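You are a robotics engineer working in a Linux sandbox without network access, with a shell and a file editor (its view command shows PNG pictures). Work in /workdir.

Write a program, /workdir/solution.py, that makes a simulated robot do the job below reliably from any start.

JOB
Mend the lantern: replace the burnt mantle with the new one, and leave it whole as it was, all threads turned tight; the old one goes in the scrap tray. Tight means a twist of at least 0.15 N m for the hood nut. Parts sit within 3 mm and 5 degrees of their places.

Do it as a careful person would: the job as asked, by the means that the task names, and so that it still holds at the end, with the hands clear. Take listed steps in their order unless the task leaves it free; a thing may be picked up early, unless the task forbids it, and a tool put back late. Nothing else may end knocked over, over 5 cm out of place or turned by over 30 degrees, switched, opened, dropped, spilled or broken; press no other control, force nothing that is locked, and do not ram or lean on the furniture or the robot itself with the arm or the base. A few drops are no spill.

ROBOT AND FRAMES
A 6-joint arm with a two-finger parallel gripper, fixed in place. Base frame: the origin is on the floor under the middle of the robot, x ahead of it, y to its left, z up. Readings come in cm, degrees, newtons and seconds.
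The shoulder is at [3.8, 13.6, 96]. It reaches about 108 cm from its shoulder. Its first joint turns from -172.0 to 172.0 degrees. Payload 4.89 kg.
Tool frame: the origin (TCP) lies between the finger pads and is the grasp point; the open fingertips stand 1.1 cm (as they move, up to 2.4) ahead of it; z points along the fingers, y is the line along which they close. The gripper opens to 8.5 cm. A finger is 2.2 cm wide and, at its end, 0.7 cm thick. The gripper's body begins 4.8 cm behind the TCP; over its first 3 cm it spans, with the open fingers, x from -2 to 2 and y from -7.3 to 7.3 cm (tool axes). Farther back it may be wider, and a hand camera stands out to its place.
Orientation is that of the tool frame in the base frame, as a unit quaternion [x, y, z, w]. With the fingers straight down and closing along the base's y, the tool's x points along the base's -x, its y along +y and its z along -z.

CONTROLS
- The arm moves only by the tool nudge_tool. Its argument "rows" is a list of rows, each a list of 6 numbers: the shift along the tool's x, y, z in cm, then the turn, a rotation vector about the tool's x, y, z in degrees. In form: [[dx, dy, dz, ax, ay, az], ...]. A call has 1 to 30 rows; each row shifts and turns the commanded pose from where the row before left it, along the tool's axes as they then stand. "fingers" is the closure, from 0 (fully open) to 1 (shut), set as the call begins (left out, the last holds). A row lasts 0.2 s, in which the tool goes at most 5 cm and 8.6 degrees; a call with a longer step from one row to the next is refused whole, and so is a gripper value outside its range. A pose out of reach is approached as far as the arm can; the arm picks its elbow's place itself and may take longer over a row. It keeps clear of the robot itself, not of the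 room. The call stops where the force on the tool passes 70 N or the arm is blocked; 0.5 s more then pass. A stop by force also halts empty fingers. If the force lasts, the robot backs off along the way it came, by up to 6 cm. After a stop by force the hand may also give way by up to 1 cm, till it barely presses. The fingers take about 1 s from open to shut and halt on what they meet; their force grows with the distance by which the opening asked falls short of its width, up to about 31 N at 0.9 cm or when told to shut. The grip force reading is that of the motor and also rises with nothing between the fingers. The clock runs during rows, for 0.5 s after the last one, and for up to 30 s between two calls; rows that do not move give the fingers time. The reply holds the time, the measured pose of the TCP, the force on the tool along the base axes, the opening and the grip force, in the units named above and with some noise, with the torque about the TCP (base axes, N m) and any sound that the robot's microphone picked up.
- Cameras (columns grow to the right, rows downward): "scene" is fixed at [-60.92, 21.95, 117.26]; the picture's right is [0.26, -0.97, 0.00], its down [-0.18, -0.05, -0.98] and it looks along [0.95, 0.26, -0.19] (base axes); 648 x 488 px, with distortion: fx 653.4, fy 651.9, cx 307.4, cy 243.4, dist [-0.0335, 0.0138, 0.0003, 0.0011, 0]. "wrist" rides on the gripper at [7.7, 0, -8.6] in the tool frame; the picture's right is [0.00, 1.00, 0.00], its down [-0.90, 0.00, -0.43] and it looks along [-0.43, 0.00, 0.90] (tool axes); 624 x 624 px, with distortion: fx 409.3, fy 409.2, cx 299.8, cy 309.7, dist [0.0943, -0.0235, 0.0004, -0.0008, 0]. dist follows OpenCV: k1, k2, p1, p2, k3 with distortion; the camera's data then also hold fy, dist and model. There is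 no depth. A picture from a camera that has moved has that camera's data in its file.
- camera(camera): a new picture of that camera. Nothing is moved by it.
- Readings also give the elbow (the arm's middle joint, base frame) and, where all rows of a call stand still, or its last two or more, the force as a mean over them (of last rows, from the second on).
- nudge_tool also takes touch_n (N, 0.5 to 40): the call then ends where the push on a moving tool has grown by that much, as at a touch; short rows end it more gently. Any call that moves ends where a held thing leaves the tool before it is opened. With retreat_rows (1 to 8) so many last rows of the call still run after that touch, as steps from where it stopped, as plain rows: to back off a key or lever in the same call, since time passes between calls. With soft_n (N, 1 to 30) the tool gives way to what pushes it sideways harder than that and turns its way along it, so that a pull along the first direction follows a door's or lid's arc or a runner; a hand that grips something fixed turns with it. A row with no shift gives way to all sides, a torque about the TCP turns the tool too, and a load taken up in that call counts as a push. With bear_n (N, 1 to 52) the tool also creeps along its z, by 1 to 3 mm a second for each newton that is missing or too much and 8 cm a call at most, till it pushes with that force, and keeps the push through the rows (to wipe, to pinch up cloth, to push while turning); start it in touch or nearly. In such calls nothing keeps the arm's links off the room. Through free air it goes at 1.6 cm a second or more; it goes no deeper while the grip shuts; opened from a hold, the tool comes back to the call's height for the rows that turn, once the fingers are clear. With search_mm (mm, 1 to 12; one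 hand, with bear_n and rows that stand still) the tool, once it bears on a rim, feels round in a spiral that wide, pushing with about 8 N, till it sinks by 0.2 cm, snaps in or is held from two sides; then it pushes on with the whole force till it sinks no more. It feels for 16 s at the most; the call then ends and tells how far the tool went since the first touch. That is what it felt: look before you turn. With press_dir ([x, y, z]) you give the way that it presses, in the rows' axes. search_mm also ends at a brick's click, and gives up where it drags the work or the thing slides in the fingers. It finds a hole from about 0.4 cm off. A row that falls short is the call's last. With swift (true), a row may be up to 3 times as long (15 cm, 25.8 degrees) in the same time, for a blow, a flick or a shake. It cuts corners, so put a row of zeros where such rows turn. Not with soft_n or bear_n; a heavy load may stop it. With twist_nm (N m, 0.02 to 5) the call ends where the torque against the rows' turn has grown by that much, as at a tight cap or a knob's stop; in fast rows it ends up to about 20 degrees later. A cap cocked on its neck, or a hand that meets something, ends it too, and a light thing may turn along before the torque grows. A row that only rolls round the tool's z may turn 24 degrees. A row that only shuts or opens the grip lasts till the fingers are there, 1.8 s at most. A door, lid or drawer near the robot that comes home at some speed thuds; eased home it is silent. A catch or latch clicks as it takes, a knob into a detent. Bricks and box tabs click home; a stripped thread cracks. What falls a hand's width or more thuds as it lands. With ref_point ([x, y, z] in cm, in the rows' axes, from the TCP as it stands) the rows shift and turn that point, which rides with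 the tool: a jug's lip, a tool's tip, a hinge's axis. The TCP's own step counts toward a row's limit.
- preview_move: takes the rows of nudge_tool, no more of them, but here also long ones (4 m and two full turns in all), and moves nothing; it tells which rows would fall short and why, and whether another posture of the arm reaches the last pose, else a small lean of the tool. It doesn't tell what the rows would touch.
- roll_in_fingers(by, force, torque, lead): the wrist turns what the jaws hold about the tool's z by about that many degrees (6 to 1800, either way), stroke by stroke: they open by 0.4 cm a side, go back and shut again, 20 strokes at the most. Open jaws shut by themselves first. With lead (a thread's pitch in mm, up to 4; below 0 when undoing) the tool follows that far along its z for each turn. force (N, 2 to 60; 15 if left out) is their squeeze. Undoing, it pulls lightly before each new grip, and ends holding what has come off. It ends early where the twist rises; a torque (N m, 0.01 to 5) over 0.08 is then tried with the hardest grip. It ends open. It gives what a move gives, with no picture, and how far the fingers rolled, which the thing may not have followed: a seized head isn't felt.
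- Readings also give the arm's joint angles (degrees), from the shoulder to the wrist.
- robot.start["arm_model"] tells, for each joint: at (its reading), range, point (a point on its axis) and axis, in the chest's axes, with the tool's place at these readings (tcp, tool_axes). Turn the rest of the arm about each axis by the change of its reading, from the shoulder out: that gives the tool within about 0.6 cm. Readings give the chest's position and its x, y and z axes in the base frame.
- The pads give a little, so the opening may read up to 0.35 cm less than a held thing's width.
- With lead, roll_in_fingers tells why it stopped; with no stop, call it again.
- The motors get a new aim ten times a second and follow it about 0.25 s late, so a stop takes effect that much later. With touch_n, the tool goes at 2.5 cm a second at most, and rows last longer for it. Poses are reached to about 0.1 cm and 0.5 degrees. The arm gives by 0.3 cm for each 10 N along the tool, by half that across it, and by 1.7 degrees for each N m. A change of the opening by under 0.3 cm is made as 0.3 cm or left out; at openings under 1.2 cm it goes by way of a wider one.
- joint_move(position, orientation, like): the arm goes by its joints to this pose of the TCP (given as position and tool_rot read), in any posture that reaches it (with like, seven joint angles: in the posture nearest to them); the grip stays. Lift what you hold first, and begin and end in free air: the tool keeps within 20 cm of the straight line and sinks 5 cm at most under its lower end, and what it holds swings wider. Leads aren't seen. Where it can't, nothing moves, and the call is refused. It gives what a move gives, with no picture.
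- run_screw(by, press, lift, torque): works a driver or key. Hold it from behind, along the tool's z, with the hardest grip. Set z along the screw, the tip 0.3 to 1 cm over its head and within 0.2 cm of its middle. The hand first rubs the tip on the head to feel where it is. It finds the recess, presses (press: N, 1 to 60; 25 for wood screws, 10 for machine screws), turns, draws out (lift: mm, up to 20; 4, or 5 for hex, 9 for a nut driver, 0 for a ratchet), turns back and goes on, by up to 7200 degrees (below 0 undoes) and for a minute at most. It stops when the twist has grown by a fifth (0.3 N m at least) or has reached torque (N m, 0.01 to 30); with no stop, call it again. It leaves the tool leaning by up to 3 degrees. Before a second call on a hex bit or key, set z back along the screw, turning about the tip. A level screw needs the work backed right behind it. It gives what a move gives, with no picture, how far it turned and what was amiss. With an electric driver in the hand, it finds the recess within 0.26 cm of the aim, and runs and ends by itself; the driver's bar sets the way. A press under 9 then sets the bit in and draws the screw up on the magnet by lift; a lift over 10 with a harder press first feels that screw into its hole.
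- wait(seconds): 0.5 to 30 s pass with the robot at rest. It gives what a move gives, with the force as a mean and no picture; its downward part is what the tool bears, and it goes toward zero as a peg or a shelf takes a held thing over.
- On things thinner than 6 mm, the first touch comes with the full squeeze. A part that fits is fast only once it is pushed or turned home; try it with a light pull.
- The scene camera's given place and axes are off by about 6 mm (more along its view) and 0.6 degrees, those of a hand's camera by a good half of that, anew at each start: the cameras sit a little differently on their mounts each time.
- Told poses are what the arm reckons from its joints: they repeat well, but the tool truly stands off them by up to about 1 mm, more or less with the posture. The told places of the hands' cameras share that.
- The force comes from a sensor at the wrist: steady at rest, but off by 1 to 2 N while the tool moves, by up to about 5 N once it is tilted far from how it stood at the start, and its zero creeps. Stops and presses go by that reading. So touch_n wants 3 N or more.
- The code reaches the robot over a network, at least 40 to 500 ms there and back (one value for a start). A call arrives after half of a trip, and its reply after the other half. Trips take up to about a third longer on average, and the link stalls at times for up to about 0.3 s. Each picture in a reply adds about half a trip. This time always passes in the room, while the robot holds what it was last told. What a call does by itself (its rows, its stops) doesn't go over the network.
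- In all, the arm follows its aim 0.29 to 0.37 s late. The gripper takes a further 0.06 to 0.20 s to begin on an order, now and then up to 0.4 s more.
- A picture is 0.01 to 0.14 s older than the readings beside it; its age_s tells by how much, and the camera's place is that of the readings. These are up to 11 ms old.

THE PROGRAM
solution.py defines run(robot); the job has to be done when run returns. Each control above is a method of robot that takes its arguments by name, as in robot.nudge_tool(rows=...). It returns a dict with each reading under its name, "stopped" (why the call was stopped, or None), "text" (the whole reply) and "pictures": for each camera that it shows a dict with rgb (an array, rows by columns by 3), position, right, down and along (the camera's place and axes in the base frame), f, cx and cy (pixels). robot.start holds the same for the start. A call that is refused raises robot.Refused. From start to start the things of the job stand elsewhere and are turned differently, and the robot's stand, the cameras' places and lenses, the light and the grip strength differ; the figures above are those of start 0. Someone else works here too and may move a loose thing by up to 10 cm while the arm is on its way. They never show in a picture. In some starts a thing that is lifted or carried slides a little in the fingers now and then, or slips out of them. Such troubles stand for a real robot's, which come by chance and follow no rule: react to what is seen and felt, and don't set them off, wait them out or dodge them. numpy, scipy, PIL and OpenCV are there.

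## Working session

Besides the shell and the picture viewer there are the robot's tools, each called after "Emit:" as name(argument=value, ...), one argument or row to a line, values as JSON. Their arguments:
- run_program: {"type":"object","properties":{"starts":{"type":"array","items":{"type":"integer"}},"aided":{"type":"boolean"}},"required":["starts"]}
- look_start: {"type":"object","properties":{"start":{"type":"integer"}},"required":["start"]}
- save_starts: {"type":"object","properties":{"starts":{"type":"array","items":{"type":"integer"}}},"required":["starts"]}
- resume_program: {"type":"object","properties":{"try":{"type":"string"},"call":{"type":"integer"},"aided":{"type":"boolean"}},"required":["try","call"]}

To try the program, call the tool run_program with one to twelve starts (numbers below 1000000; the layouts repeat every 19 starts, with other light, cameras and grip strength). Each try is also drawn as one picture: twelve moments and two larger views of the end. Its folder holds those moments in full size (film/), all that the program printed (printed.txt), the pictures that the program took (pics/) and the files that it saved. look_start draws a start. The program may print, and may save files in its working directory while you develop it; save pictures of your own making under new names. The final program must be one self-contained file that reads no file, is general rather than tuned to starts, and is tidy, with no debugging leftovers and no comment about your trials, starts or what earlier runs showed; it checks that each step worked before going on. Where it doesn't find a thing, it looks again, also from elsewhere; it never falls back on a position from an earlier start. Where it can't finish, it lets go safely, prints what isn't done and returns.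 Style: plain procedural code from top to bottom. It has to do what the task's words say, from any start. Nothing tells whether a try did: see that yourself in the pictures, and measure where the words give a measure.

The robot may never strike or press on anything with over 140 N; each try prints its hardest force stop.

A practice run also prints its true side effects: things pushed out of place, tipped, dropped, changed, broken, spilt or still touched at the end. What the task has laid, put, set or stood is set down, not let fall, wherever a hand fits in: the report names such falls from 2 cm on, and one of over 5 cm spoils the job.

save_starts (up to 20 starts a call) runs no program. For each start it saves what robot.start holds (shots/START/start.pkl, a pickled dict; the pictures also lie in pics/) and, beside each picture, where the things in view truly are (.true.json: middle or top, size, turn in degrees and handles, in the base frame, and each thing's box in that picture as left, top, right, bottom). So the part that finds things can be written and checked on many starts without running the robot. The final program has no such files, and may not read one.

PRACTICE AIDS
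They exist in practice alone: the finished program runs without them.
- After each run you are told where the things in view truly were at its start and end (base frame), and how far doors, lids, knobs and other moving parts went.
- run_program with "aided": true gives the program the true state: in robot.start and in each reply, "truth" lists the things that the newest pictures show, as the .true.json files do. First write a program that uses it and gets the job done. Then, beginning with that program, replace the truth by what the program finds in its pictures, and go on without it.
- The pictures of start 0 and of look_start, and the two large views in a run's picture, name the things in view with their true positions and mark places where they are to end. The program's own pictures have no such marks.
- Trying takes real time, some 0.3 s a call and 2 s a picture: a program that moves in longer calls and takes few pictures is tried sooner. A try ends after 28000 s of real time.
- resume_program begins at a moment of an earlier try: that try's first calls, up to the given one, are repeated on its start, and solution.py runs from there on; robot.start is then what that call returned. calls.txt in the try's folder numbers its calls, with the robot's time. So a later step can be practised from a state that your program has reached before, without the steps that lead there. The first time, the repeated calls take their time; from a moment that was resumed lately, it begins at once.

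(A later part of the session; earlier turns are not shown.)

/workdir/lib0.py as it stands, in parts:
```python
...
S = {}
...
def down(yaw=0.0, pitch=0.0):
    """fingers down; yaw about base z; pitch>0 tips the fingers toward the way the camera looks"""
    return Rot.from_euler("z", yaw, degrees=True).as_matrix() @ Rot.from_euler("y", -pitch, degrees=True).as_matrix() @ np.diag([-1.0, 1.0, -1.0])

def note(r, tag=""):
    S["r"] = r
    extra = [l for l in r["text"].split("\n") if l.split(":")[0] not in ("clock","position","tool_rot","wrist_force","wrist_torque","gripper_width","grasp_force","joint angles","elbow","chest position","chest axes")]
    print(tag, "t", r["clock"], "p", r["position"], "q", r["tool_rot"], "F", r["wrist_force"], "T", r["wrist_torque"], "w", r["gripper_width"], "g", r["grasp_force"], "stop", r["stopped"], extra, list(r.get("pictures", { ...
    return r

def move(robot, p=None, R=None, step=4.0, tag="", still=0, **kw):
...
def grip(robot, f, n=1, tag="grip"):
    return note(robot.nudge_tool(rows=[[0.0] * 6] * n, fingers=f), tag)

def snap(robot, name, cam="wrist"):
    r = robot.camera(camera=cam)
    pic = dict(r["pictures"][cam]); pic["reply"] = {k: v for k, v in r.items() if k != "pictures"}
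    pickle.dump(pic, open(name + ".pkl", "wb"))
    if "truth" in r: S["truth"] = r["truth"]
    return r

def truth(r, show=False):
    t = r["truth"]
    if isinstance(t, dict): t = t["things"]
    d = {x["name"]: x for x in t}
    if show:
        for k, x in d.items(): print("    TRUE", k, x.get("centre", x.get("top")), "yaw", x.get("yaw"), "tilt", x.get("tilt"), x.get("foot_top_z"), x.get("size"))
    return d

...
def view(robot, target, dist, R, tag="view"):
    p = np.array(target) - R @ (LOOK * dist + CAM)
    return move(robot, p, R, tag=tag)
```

```bash
cd /workdir; ls runs/002_start2 runs/002_start2/pics; head -c 5000 runs/002_start2/printed.txt | cut -c1-230; cat > mont.py <<'E'
import sys,pickle,cv2,numpy as np
d=sys.argv[1]; names=sys.argv[3:]; sc=float(sys.argv[2])
ims=[]
for n in names:
    im=pickle.load(open(f'{d}/{n}.pkl','rb'))['rgb'][:,:,::-1] if not n.endswith('png') else cv2.imread(f'{d}/{n}')
    c=np.zeros((624,648,3),np.uint8); c[:im.shape[0],:im.shape[1]]=im[:624,:648]
    ims.append(cv2.resize(c,None,fx=sc,fy=sc,interpolation=cv2.INTER_CUBIC))
cols=min(len(ims),max(1,int(3.01/sc)))
while len(ims)%cols: ims.append(ims[0]*0)
cv2.imwrite('pics/m.png',np.vstack([np.hstack(ims[i:i+cols]) for i in range(0,len(ims),cols)]))
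E
python3 mont.py runs/002_start2 1.5 card side top mantle
```

```text
runs/002_start2:
calls.txt
card.pkl
film
film.png
mantle.pkl
pics
printed.txt
shut.pkl
side.pkl
solution.py
top.pkl
top2.pkl

runs/002_start2/pics:
000_scene.json
000_scene.png
000_wrist.json
000_wrist.png
004_wrist.json
004_wrist.png
008_wrist.json
008_wrist.png
011_wrist.json
011_wrist.png
014_wrist.json
014_wrist.png
017_wrist.json
017_wrist.png
027_wrist.json
027_wrist.png
start t 0.0 p [32.9, 46.41, 112.47] q [0.0, 1.0, 0.0, 0.0] F [0.0, -0.3, -0.1] T [0.05, 0.0, 0.0] w 8.51 g 0.3 stop None [] ['scene', 'wrist']
    TRUE new mantle [17.3, 79.6, 75.8] yaw 156.0 tilt 0 [73.5, 78.2] [3.0, 2.9, 4.7]
    TRUE glass globe [38.0, 73.5, 84.1] yaw 0.0 tilt 0 [80.1, 88.1] [5.8, 5.8, 8.0]
    TRUE heat cap [38.0, 73.5, 88.6] yaw 0.0 tilt 0 [87.5, 89.8] [6.0, 6.0, 2.3]
    TRUE lantern hood [38.0, 73.5, 90.3] yaw 0.0 tilt 0 [88.6, 92.0] [10.0, 10.0, 3.4]
    TRUE hood nut [38.0, 73.5, 92.8] yaw 0.0 tilt 0 [92.0, 93.6] [2.4, 2.4, 1.6]
    TRUE burnt mantle [38.0, 73.5, 83.6] yaw 0.0 tilt 0 [81.3, 86.0] [3.0, 2.9, 4.7]
    TRUE scrap [60.0, 68.5, 73.9] yaw 0.0 tilt None None [15.4, 11.4]
 -> [ 38.   58.5 115. ] t 3.2 p [37.97, 58.51, 115.01] q [0.708, -0.707, 0.001, 0.001] F [-0.5, -0.4, 0.3] T [0.05, -0.09, 0.01] w 8.51 g 0.0 stop None ["joints allow a turn about the tool's z of: [210.0, -130.0]"] []
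clock: 3.2
position: [37.97, 58.51, 115.01]
tool_rot: [0.708, -0.707, 0.001, 0.001]
wrist_force: [-0.5, -0.4, 0.3]
wrist_torque: [0.05, -0.09, 0.01]
gripper_width: 8.51
grasp_force: 0.0
joint angles: [49.8, 22.7, 0.0, 61.4, 83.9, 90.2, -40.3]
elbow: [16.0, 13.0, 135.21]
joints allow a turn about the tool's z of: [210.0, -130.0]
chest position: [-0.0, 0.01, 96.01]
chest axes: [[1.0, 0.0, 0.0], [0.0, 1.0, 0.0], [0.0, 0.0, 1.0]]
view -> [ 53.    81.82 102.8 ] t 5.8 p [52.99, 81.74, 102.86] q [-0.682, 0.685, 0.183, 0.182] F [0.2, 0.6, 0.1] T [-0.09, 0.02, -0.03] w 8.51 g 0.1 stop None ["joints allow a turn about the tool's z of: [210.0, -130.0]"] []
 -> [ 38.   58.5 112. ] t 8.7 p [38.1, 58.44, 111.9] q [0.708, -0.707, -0.003, -0.003] F [-0.5, 0.1, -0.3] T [-0.01, -0.04, -0.02] w 8.51 g 0.0 stop None ["joints allow a turn about the tool's z of: [210.0, -130.0]"] []
view -> [38.   60.53 95.05] t 10.8 p [38.01, 60.54, 95.0] q [-0.655, 0.655, 0.266, 0.269] F [1.0, 0.8, 0.1] T [-0.11, 0.1, 0.07] w 8.51 g 0.1 stop None ["joints allow a turn about the tool's z of: [210.0, -130.0]"] []
 -> [ 38.   61.5 105. ] t 13.4 p [38.04, 61.37, 104.99] q [0.707, -0.707, -0.001, -0.004] F [-0.1, 0.1, -0.2] T [-0.02, 0.0, -0.01] w 8.51 g 0.1 stop None ["joints allow a turn about the tool's z of: [210.0, -130.0]"] []
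 -> [ 38.   73.5 100. ] t 15.1 p [37.95, 73.47, 99.91] q [0.707, -0.707, -0.001, 0.001] F [-0.7, -0.2, 0.2] T [0.03, -0.11, 0.0] w 8.51 g 0.0 stop None ["joints allow a turn about the tool's z of: [200.0, -140.0]"] []
 -> [ 38.   73.5 100. ] t 17.6 p [37.98, 73.56, 100.13] q [-0.384, 0.924, -0.001, 0.0] F [-0.7, -0.7, 0.6] T [0.11, -0.09, -0.02] w 8.51 g 0.0 stop None ["joints allow a turn about the tool's z of: [160.0, -180.0]"] []
    TRUE new mantle [17.3, 79.6, 75.8] yaw 156.0 tilt 0 [73.5, 78.2] [3.0, 2.9, 4.7]
    TRUE glass globe [38.0, 73.5, 84.1] yaw 0.0 tilt 0 [80.1, 88.1] [5.8, 5.8, 8.0]
    TRUE heat cap [38.0, 73.5, 88.6] yaw 0.0 tilt 0 [87.5, 89.8] [6.0, 6.0, 2.3]
    TRUE lantern hood [38.0, 73.5, 90.3] yaw 0.0 tilt 0 [88.6, 92.0] [10.0, 10.0, 3.4]
    TRUE hood nut [38.0, 73.5, 92.8] yaw 0.0 tilt 0 [92.0, 93.6] [2.4, 2.4, 1.6]
    TRUE burnt mantle [38.0, 73.5, 83.6] yaw 0.0 tilt 0 [81.3, 86.0] [3.0, 2.9, 4.7]
    TRUE scrap [60.0, 68.5, 73.9] yaw 0.0 tilt None None [15.4, 11.4]
    TRUE lantern base [38.0, 73.5, 83.3] yaw 0.0 tilt 0 [73.5, 93.0] [12.8, 12.8, 19.5]
    TRUE mending board [38.0, 73.5, 72.7] yaw 0.0 tilt 0 [72.0, 73.5] [88.0, 33.0, 1.5]
    TRUE scrap tray [60.0, 68.5, 75.0] yaw 0.0 tilt 0 [73.5, 76.5] [16.0, 12.0, 3.0]
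    TRUE lantern leaflet [53.4, 107.2, 85.3] yaw -7.0 tilt 0 [72.0, 98.5] [42.0, 19.3, 26.5]
 -> [ 17.3  79.6 100. ] t 20.1 p [17.26, 79.61, 100.02] q [-0.383, 0.924, -0.002, 0.001] F [-0.2, -0.1, -0.6] T [0.02, -0.03, -0.01] w 8.51 g 0.0 stop None ["joints allow a turn about the tool's z of: [140.0, -200.0]"] []
 -> [17.3 79.6 83. ] t 22.3 p [17.22, 79.66, 82.98] q [0.003, 1.0, 0.0, -0.003] F [-0.5, -0.7, -0.1] T [0.1, -0.06, 0.02] w 8.51 g 0.1 stop None ["joints allow a turn about the tool's z of: [100.0, -240.0]"] []
grip t 24.3 p [17.22, 79.65, 82.97] q [0.002, 1.0, 0.0, -0.003] F [-0.2, -0.5, 0.1] T [0.08, -0.03, 0.01] w 6.83 g 0.0 stop None ['mean force: [-0.29, -0.49, -0.11]', "joints allow a turn about the tool's z of: [100.0, -240.0]"] [
grip t 25.9 p [17.22, 79.65, 82.97] q [0.002, 1.0, 0.0, -0.003] F [-0.2, -0.3, -0.1] T [0.06, -0.02, 0.01] w 5.12 g 0.0 stop None ['mean force: [-0.31, -0.49, -0.07]', "joints allow a turn about the tool's z of: [100.0, -240.0]"] 
grip t 27.2 p [17.22, 79.65, 82.97] q [0.002, 1.0, 0.0, -0.003] F [-0.5, -0.6, -0.1] T [0.1, -0.08, 0.01] w 4.22 g 0.0 stop None ['mean force: [-0.32, -0.52, -0.05]', "joints allow a turn about the tool's z of: [100.0, -240.0]"] [
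grip t 28.7 p [17.22, 79.65, 82.97] q [0.002, 1.0, 0.0, -0.003] F [-0.4, -0.5, -0.1] T [0.07, -0.05, 0.01] w 3.43 g 0.0 stop None ['mean force: [-0.31, -0.55, -0.05]', "joints allow a turn about the tool's z of: [100.0, -240.0]"] 
grip t 30.1 p [17.22, 79.6
```

View /workdir/pics/m.png

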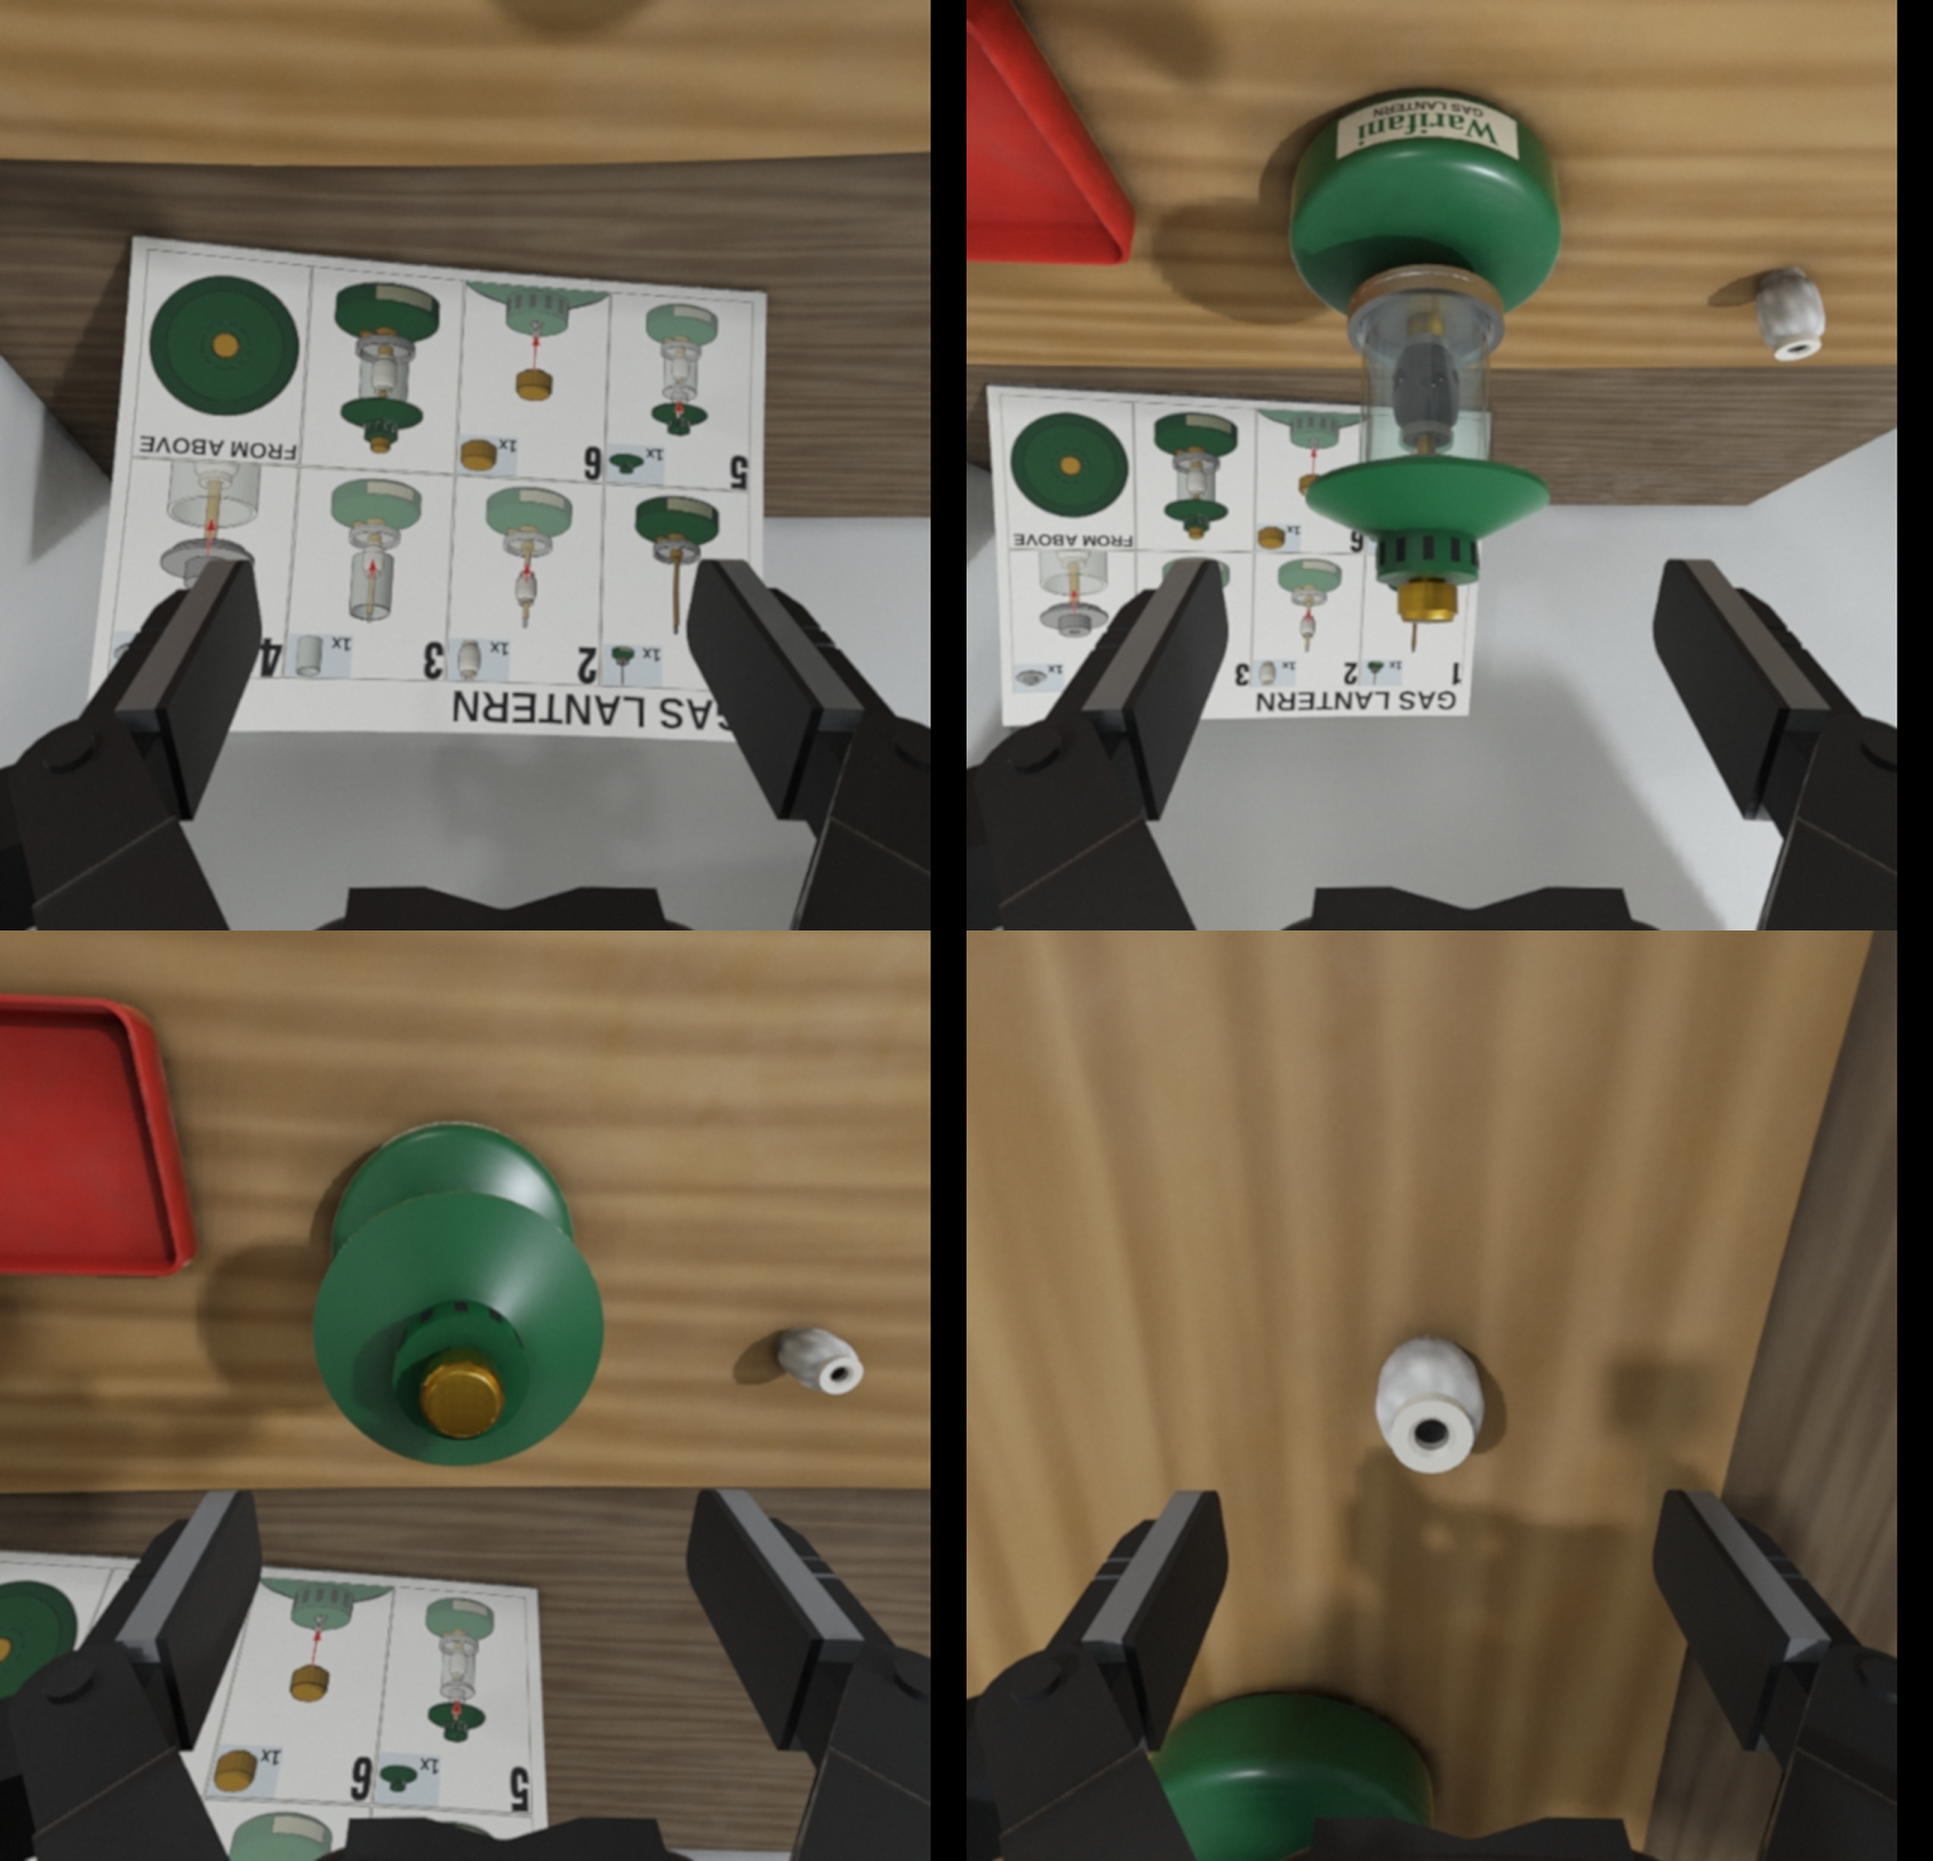

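```bash
cd /workdir && python3 - <<'E'
s=open('lib0.py').read()
s=s.replace('"chest position","chest axes")]','"chest position","chest axes") and not l.startswith("joints allow")]')
s=s.replace(', extra, list(r.get("pictures", {}) or {}))',', *extra)')
s=s.replace('"q", r["tool_rot"], ','')
open('lib0.py','w').write(s)
E
cat lib0.py > solution.py; cat >> solution.py <<'E'

def tr(robot, name, *things):
    T = truth(snap(robot, name))
    for k in things:
        x = T.get(k)
        print("    TRUE", k, x and (x["centre"], x["yaw"], x["tilt"], x["foot_top_z"]))

def run(robot):
    note(robot.start, "start")
    T = truth(robot.start)
    x, y, _ = T["hood nut"]["centre"]; M = np.array(T["new mantle"]["centre"])
    R = down(90)
    move(robot, [x, y, 105], R, fingers=0.5)
    move(robot, [x, y, 94.6], R, step=2)
    move(robot, [x, y, 94.6], R)
    move(robot, [x, y, 94.6], R)
    for d in (0.03, 0.03, 0.03, -0.03, -0.03, -0.03):
        note(robot.nudge_tool(rows=[[d, 0, 0, 0, 0, 0]]), "tiny")
    grip(robot, 1, 3); tr(robot, "nut_held", "hood nut")
    r = note(robot.roll_in_fingers(by=-1800, force=30, lead=-1.5), "undo")
    print(r["text"])
    tr(robot, "nut_off", "hood nut", "lantern hood")
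E
```

```text
(no output)
```

Emit:
run_program(
  starts=[2],
  aided=true,
)

```text
start 2: the program ran to its end; ended at 88 s after 14 calls; force stops 0; side effects: none; picture: runs/003_start2/film.png
truly, at the start (base frame, cm): new mantle middle [17.3, 79.6, 75.8], turned 156.0 degrees; glass globe middle [38.0, 73.5, 84.1], turned 0.0 degrees; heat cap middle [38.0, 73.5, 88.6], turned 0.0 degrees; lantern hood middle [38.0, 73.5, 90.3], turned 0.0 degrees; hood nut middle [38.0, 73.5, 92.8], turned 0.0 degrees; burnt mantle middle [38.0, 73.5, 83.6], turned 0.0 degrees; scrap top [60.0, 68.5, 73.9], turned 0.0 degrees
truly, at the end (base frame, cm): new mantle middle [17.3, 79.6, 75.8], turned 156.0 degrees; glass globe middle [38.0, 73.5, 84.1], turned 0.0 degrees; heat cap middle [38.0, 73.5, 88.6], turned 0.0 degrees; lantern hood middle [38.0, 73.5, 90.3], turned 0.0 degrees; hood nut middle [38.0, 73.5, 93.0], turned 120.0 degrees; burnt mantle middle [38.0, 73.5, 83.6], turned 0.0 degrees; scrap top [60.0, 68.5, 73.9], turned 0.0 degrees; lantern base middle [38.0, 73.5, 83.3], turned 0.0 degrees; mending board middle [38.0, 73.5, 72.7], turned 0.0 degrees; scrap tray middle [60.0, 68.5, 75.0], turned 0.0 degrees; lantern leaflet middle [53.4, 107.2, 85.3], turned -7.0 degrees
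start t 0.0 p [32.9, 46.41, 112.47] F [0.0, -0.3, -0.1] T [0.05, 0.0, 0.0] w 8.51 g 0.3 stop None
 -> [ 38.   73.5 105. ] t 3.2 p [38.03, 73.5, 105.03] F [-0.6, -0.5, 0.6] T [0.06, -0.1, 0.01] w 4.29 g 0.0 stop None
 -> [38.  73.5 94.6] t 5.4 p [38.05, 73.53, 94.65] F [-0.8, -0.2, 0.4] T [0.02, -0.12, 0.0] w 4.29 g 0.1 stop None
 -> [38.  73.5 94.6] t 6.5 p [37.96, 73.46, 94.48] F [0.0, -0.2, 0.0] T [0.02, 0.01, 0.01] w 4.29 g 0.1 stop None
 -> [38.  73.5 94.6] t 7.7 p [38.07, 73.52, 94.61] F [0.0, -0.2, -0.3] T [0.03, 0.01, 0.01] w 4.29 g 0.0 stop None
tiny t 8.8 p [38.07, 73.53, 94.61] F [0.1, -0.1, -0.2] T [0.01, 0.0, 0.01] w 4.29 g 0.1 stop None
tiny t 9.9 p [38.07, 73.53, 94.61] F [-0.3, -0.2, -0.5] T [0.04, -0.05, 0.01] w 4.29 g 0.1 stop None
tiny t 11.1 p [38.11, 73.47, 94.62] F [0.2, 0.3, -0.7] T [-0.04, 0.03, 0.01] w 4.29 g 0.2 stop None
tiny t 12.2 p [38.1, 73.47, 94.61] F [0.4, 0.3, -0.6] T [-0.04, 0.05, 0.01] w 4.29 g 0.1 stop None
tiny t 13.3 p [38.06, 73.53, 94.59] F [-0.1, 0.2, -0.2] T [-0.03, -0.01, 0.01] w 4.29 g 0.0 stop None
tiny t 14.5 p [38.06, 73.54, 94.6] F [-0.1, 0.0, -0.6] T [-0.02, 0.0, 0.01] w 4.29 g 0.1 stop None
grip t 16.6 p [38.01, 73.54, 94.6] F [-2.4, 1.2, -0.4] T [-0.11, 0.0, -0.02] w 2.41 g 31.1 stop None mean force: [-1.57, 0.18, -0.19]
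    TRUE hood nut ([38.0, 73.5, 92.8], 0.0, 0, [92.0, 93.6])
undo t 87.3 p [38.0, 73.48, 94.95] F [0.5, -0.6, -0.1] T [0.08, 0.07, -0.01] w 3.6 g 0.0 stop None mean force: [0.5, -0.5, -0.2] fingers rolled: -840.0 strokes: 6
clock: 87.3
position: [38.0, 73.48, 94.95]
tool_rot: [0.967, 0.255, 0.001, 0.0]
wrist_force: [0.5, -0.6, -0.1]
mean force: [0.5, -0.5, -0.2]
wrist_torque: [0.08, 0.07, -0.01]
gripper_width: 3.6
grasp_force: 0.0
joint angles: [56.8, 45.6, 0.0, 54.2, 99.8, 90.0, -152.6]
elbow: [22.0, 25.8, 125.8]
chest position: [-0.0, 0.01, 96.01]
chest axes: [[1.0, 0.0, 0.0], [0.0, 1.0, 0.0], [0.0, 0.0, 1.0]]
fingers rolled: -840.0
strokes: 6
    TRUE hood nut ([38.0, 73.5, 93.0], 120.0, 0, [92.2, 93.8])
    TRUE lantern hood ([38.0, 73.5, 90.3], 0.0, 0, [88.6, 92.0])
```

```bash
cd /workdir && tail -5 runs/003_start2/calls.txt | cut -c1-200; cat >> lib0.py <<'E'

def tr(robot, name, *things):
    T = truth(snap(robot, name))
    for k in things:
        x = T.get(k)
        print("    TRUE", k, x and (x["centre"], x["yaw"], x["tilt"], x["foot_top_z"]))
E
cat lib0.py > solution.py; cat >> solution.py <<'E'

def run(robot):
    note(robot.start, "start")
    Z = [[0.0]*6]
    for k in range(10):
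        note(robot.nudge_tool(rows=[[0,0,0,0,0,20]]*9), "back")
        grip(robot, 1)
        note(robot.nudge_tool(rows=[[0,0,0,0,0,-20]]*9 + [[0,0,-0.05,0,0,0]] + Z*3), "undo")
        f0 = S["r"]["mean force"][2]
        note(robot.nudge_tool(rows=[[0,0,-0.2,0,0,0]] + Z*3), "pull")
        tr(robot, f"n{k}", "hood nut")
        if S["r"]["mean force"][2] - f0 > -1.5: break
        note(robot.nudge_tool(rows=[[0,0,0.2,0,0,0]]), "ease")
        grip(robot, 0.58)
    note(robot.nudge_tool(rows=[[0,0,-0.5,0,0,0]]*6, touch_n=6), "lift")
    tr(robot, "nut_up", "hood nut")
E
```

```text
10 14.5 s nudge_tool
11 16.6 s nudge_tool
12 16.9 s camera
13 87.3 s roll_in_fingers
14 87.7 s camera
```

Emit:
resume_program(
  try="003_start2",
  call=14,
  aided=true,
)

```text
start 2: the program ran to its end; ended at 188 s after 56 calls; force stops 0; side effects: ln nut is still touched; picture: runs/004_start2/film.png
truly, at the start (base frame, cm): new mantle middle [17.3, 79.6, 75.8], turned 156.0 degrees; glass globe middle [38.0, 73.5, 84.1], turned 0.0 degrees; heat cap middle [38.0, 73.5, 88.6], turned 0.0 degrees; lantern hood middle [38.0, 73.5, 90.3], turned 0.0 degrees; hood nut middle [38.0, 73.5, 92.8], turned 0.0 degrees; burnt mantle middle [38.0, 73.5, 83.6], turned 0.0 degrees; scrap top [60.0, 68.5, 73.9], turned 0.0 degrees
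truly, at the end (base frame, cm): new mantle middle [17.3, 79.6, 75.8], turned 156.0 degrees; glass globe middle [38.0, 73.5, 84.1], turned 0.0 degrees; heat cap middle [38.0, 73.5, 88.6], turned 0.0 degrees; lantern hood middle [38.0, 73.5, 90.3], turned 0.0 degrees; hood nut middle [38.0, 73.5, 96.6], turned 119.0 degrees; burnt mantle middle [38.0, 73.5, 83.6], turned 0.0 degrees; scrap top [60.0, 68.5, 73.9], turned 0.0 degrees; lantern base middle [38.0, 73.5, 83.3], turned 0.0 degrees; mending board middle [38.0, 73.5, 72.7], turned 0.0 degrees; scrap tray middle [60.0, 68.5, 75.0], turned 0.0 degrees; lantern leaflet middle [53.4, 107.2, 85.3], turned -7.0 degrees
30.5 stop None
grip t 150.2 p [38.01, 73.48, 95.25] F [-0.4, -0.4, 0.2] T [0.06, -0.06, 0.0] w 3.6 g 0.0 stop None mean force: [-0.21, -0.44, -0.01]
back t 152.9 p [38.02, 73.47, 95.23] F [-0.5, -0.2, 0.4] T [0.02, -0.07, -0.01] w 3.6 g 0.2 stop None
grip t 154.4 p [38.02, 73.49, 95.25] F [-0.5, 0.3, 0.5] T [0.05, -0.03, -0.01] w 2.41 g 30.9 stop None mean force: [-0.53, 0.15, 0.51]
undo t 158.0 p [37.97, 73.45, 95.3] F [-1.0, -0.2, 2.7] T [0.0, -0.12, -0.04] w 2.41 g 30.4 stop None mean force: [-0.65, -0.36, 2.8]
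pull t 159.7 p [37.97, 73.45, 95.3] F [-0.3, -0.1, -2.7] T [0.02, -0.04, 0.02] w 2.41 g 30.7 stop None mean force: [-0.4, 0.07, -1.94]
    TRUE hood nut ([38.0, 73.5, 93.3], 119.0, 0, [92.5, 94.1])
ease t 161.2 p [37.97, 73.45, 95.3] F [-0.7, -0.3, 0.0] T [-0.03, -0.07, 0.01] w 2.41 g 30.8 stop None
grip t 162.7 p [37.97, 73.45, 95.3] F [-0.5, -0.3, -0.1] T [0.04, -0.06, 0.0] w 3.6 g 0.0 stop None mean force: [-0.36, -0.1, 0.05]
back t 165.4 p [37.99, 73.45, 95.28] F [0.2, -0.8, -0.2] T [0.1, 0.04, -0.01] w 3.6 g 0.2 stop None
grip t 167.0 p [37.99, 73.47, 95.28] F [-0.6, 0.1, -0.2] T [0.07, -0.05, -0.01] w 2.41 g 30.8 stop None mean force: [-0.17, -0.29, -0.39]
undo t 170.5 p [38.01, 73.5, 95.34] F [0.0, 0.5, -0.3] T [-0.04, 0.0, -0.02] w 2.41 g 31.1 stop None mean force: [-0.05, 0.74, 0.3]
pull t 172.2 p [38.01, 73.5, 95.34] F [-0.6, 0.2, -5.9] T [-0.08, -0.07, -0.02] w 2.41 g 30.8 stop None mean force: [-0.04, 0.45, -4.67]
    TRUE hood nut ([38.0, 73.5, 93.4], -61.0, 0, [92.6, 94.2])
ease t 173.7 p [38.01, 73.5, 95.34] F [-0.6, -0.3, -0.2] T [-0.08, -0.03, -0.02] w 2.41 g 30.7 stop None
grip t 175.1 p [38.01, 73.5, 95.34] F [-0.1, 0.3, -0.2] T [-0.06, 0.0, -0.01] w 3.6 g 0.0 stop None mean force: [-0.16, 0.33, -0.43]
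back t 177.8 p [38.03, 73.49, 95.35] F [-0.5, -0.5, -0.4] T [0.07, -0.08, -0.01] w 3.6 g 0.0 stop None
grip t 179.3 p [38.03, 73.5, 95.35] F [0.1, 0.4, 0.0] T [0.02, -0.04, -0.02] w 2.41 g 30.8 stop None mean force: [-0.03, -0.12, -0.33]
undo t 182.9 p [37.96, 73.5, 95.37] F [0.0, -0.3, 0.3] T [0.02, 0.0, -0.01] w 2.41 g 31.1 stop None mean force: [-0.18, -0.4, 0.51]
pull t 184.6 p [37.96, 73.5, 95.55] F [-0.2, -0.5, -0.6] T [0.07, -0.02, -0.01] w 2.41 g 30.9 stop None mean force: [-0.16, -0.62, -0.55]
    TRUE hood nut ([38.0, 73.5, 93.6], 119.0, 0, [92.8, 94.4])
lift t 187.1 p [37.96, 73.49, 98.53] F [-0.5, -0.4, -0.7] T [0.04, -0.06, -0.03] w 2.41 g 30.8 stop None
    TRUE hood nut ([38.0, 73.5, 96.6], 119.0, 0, [95.8, 97.4])
```

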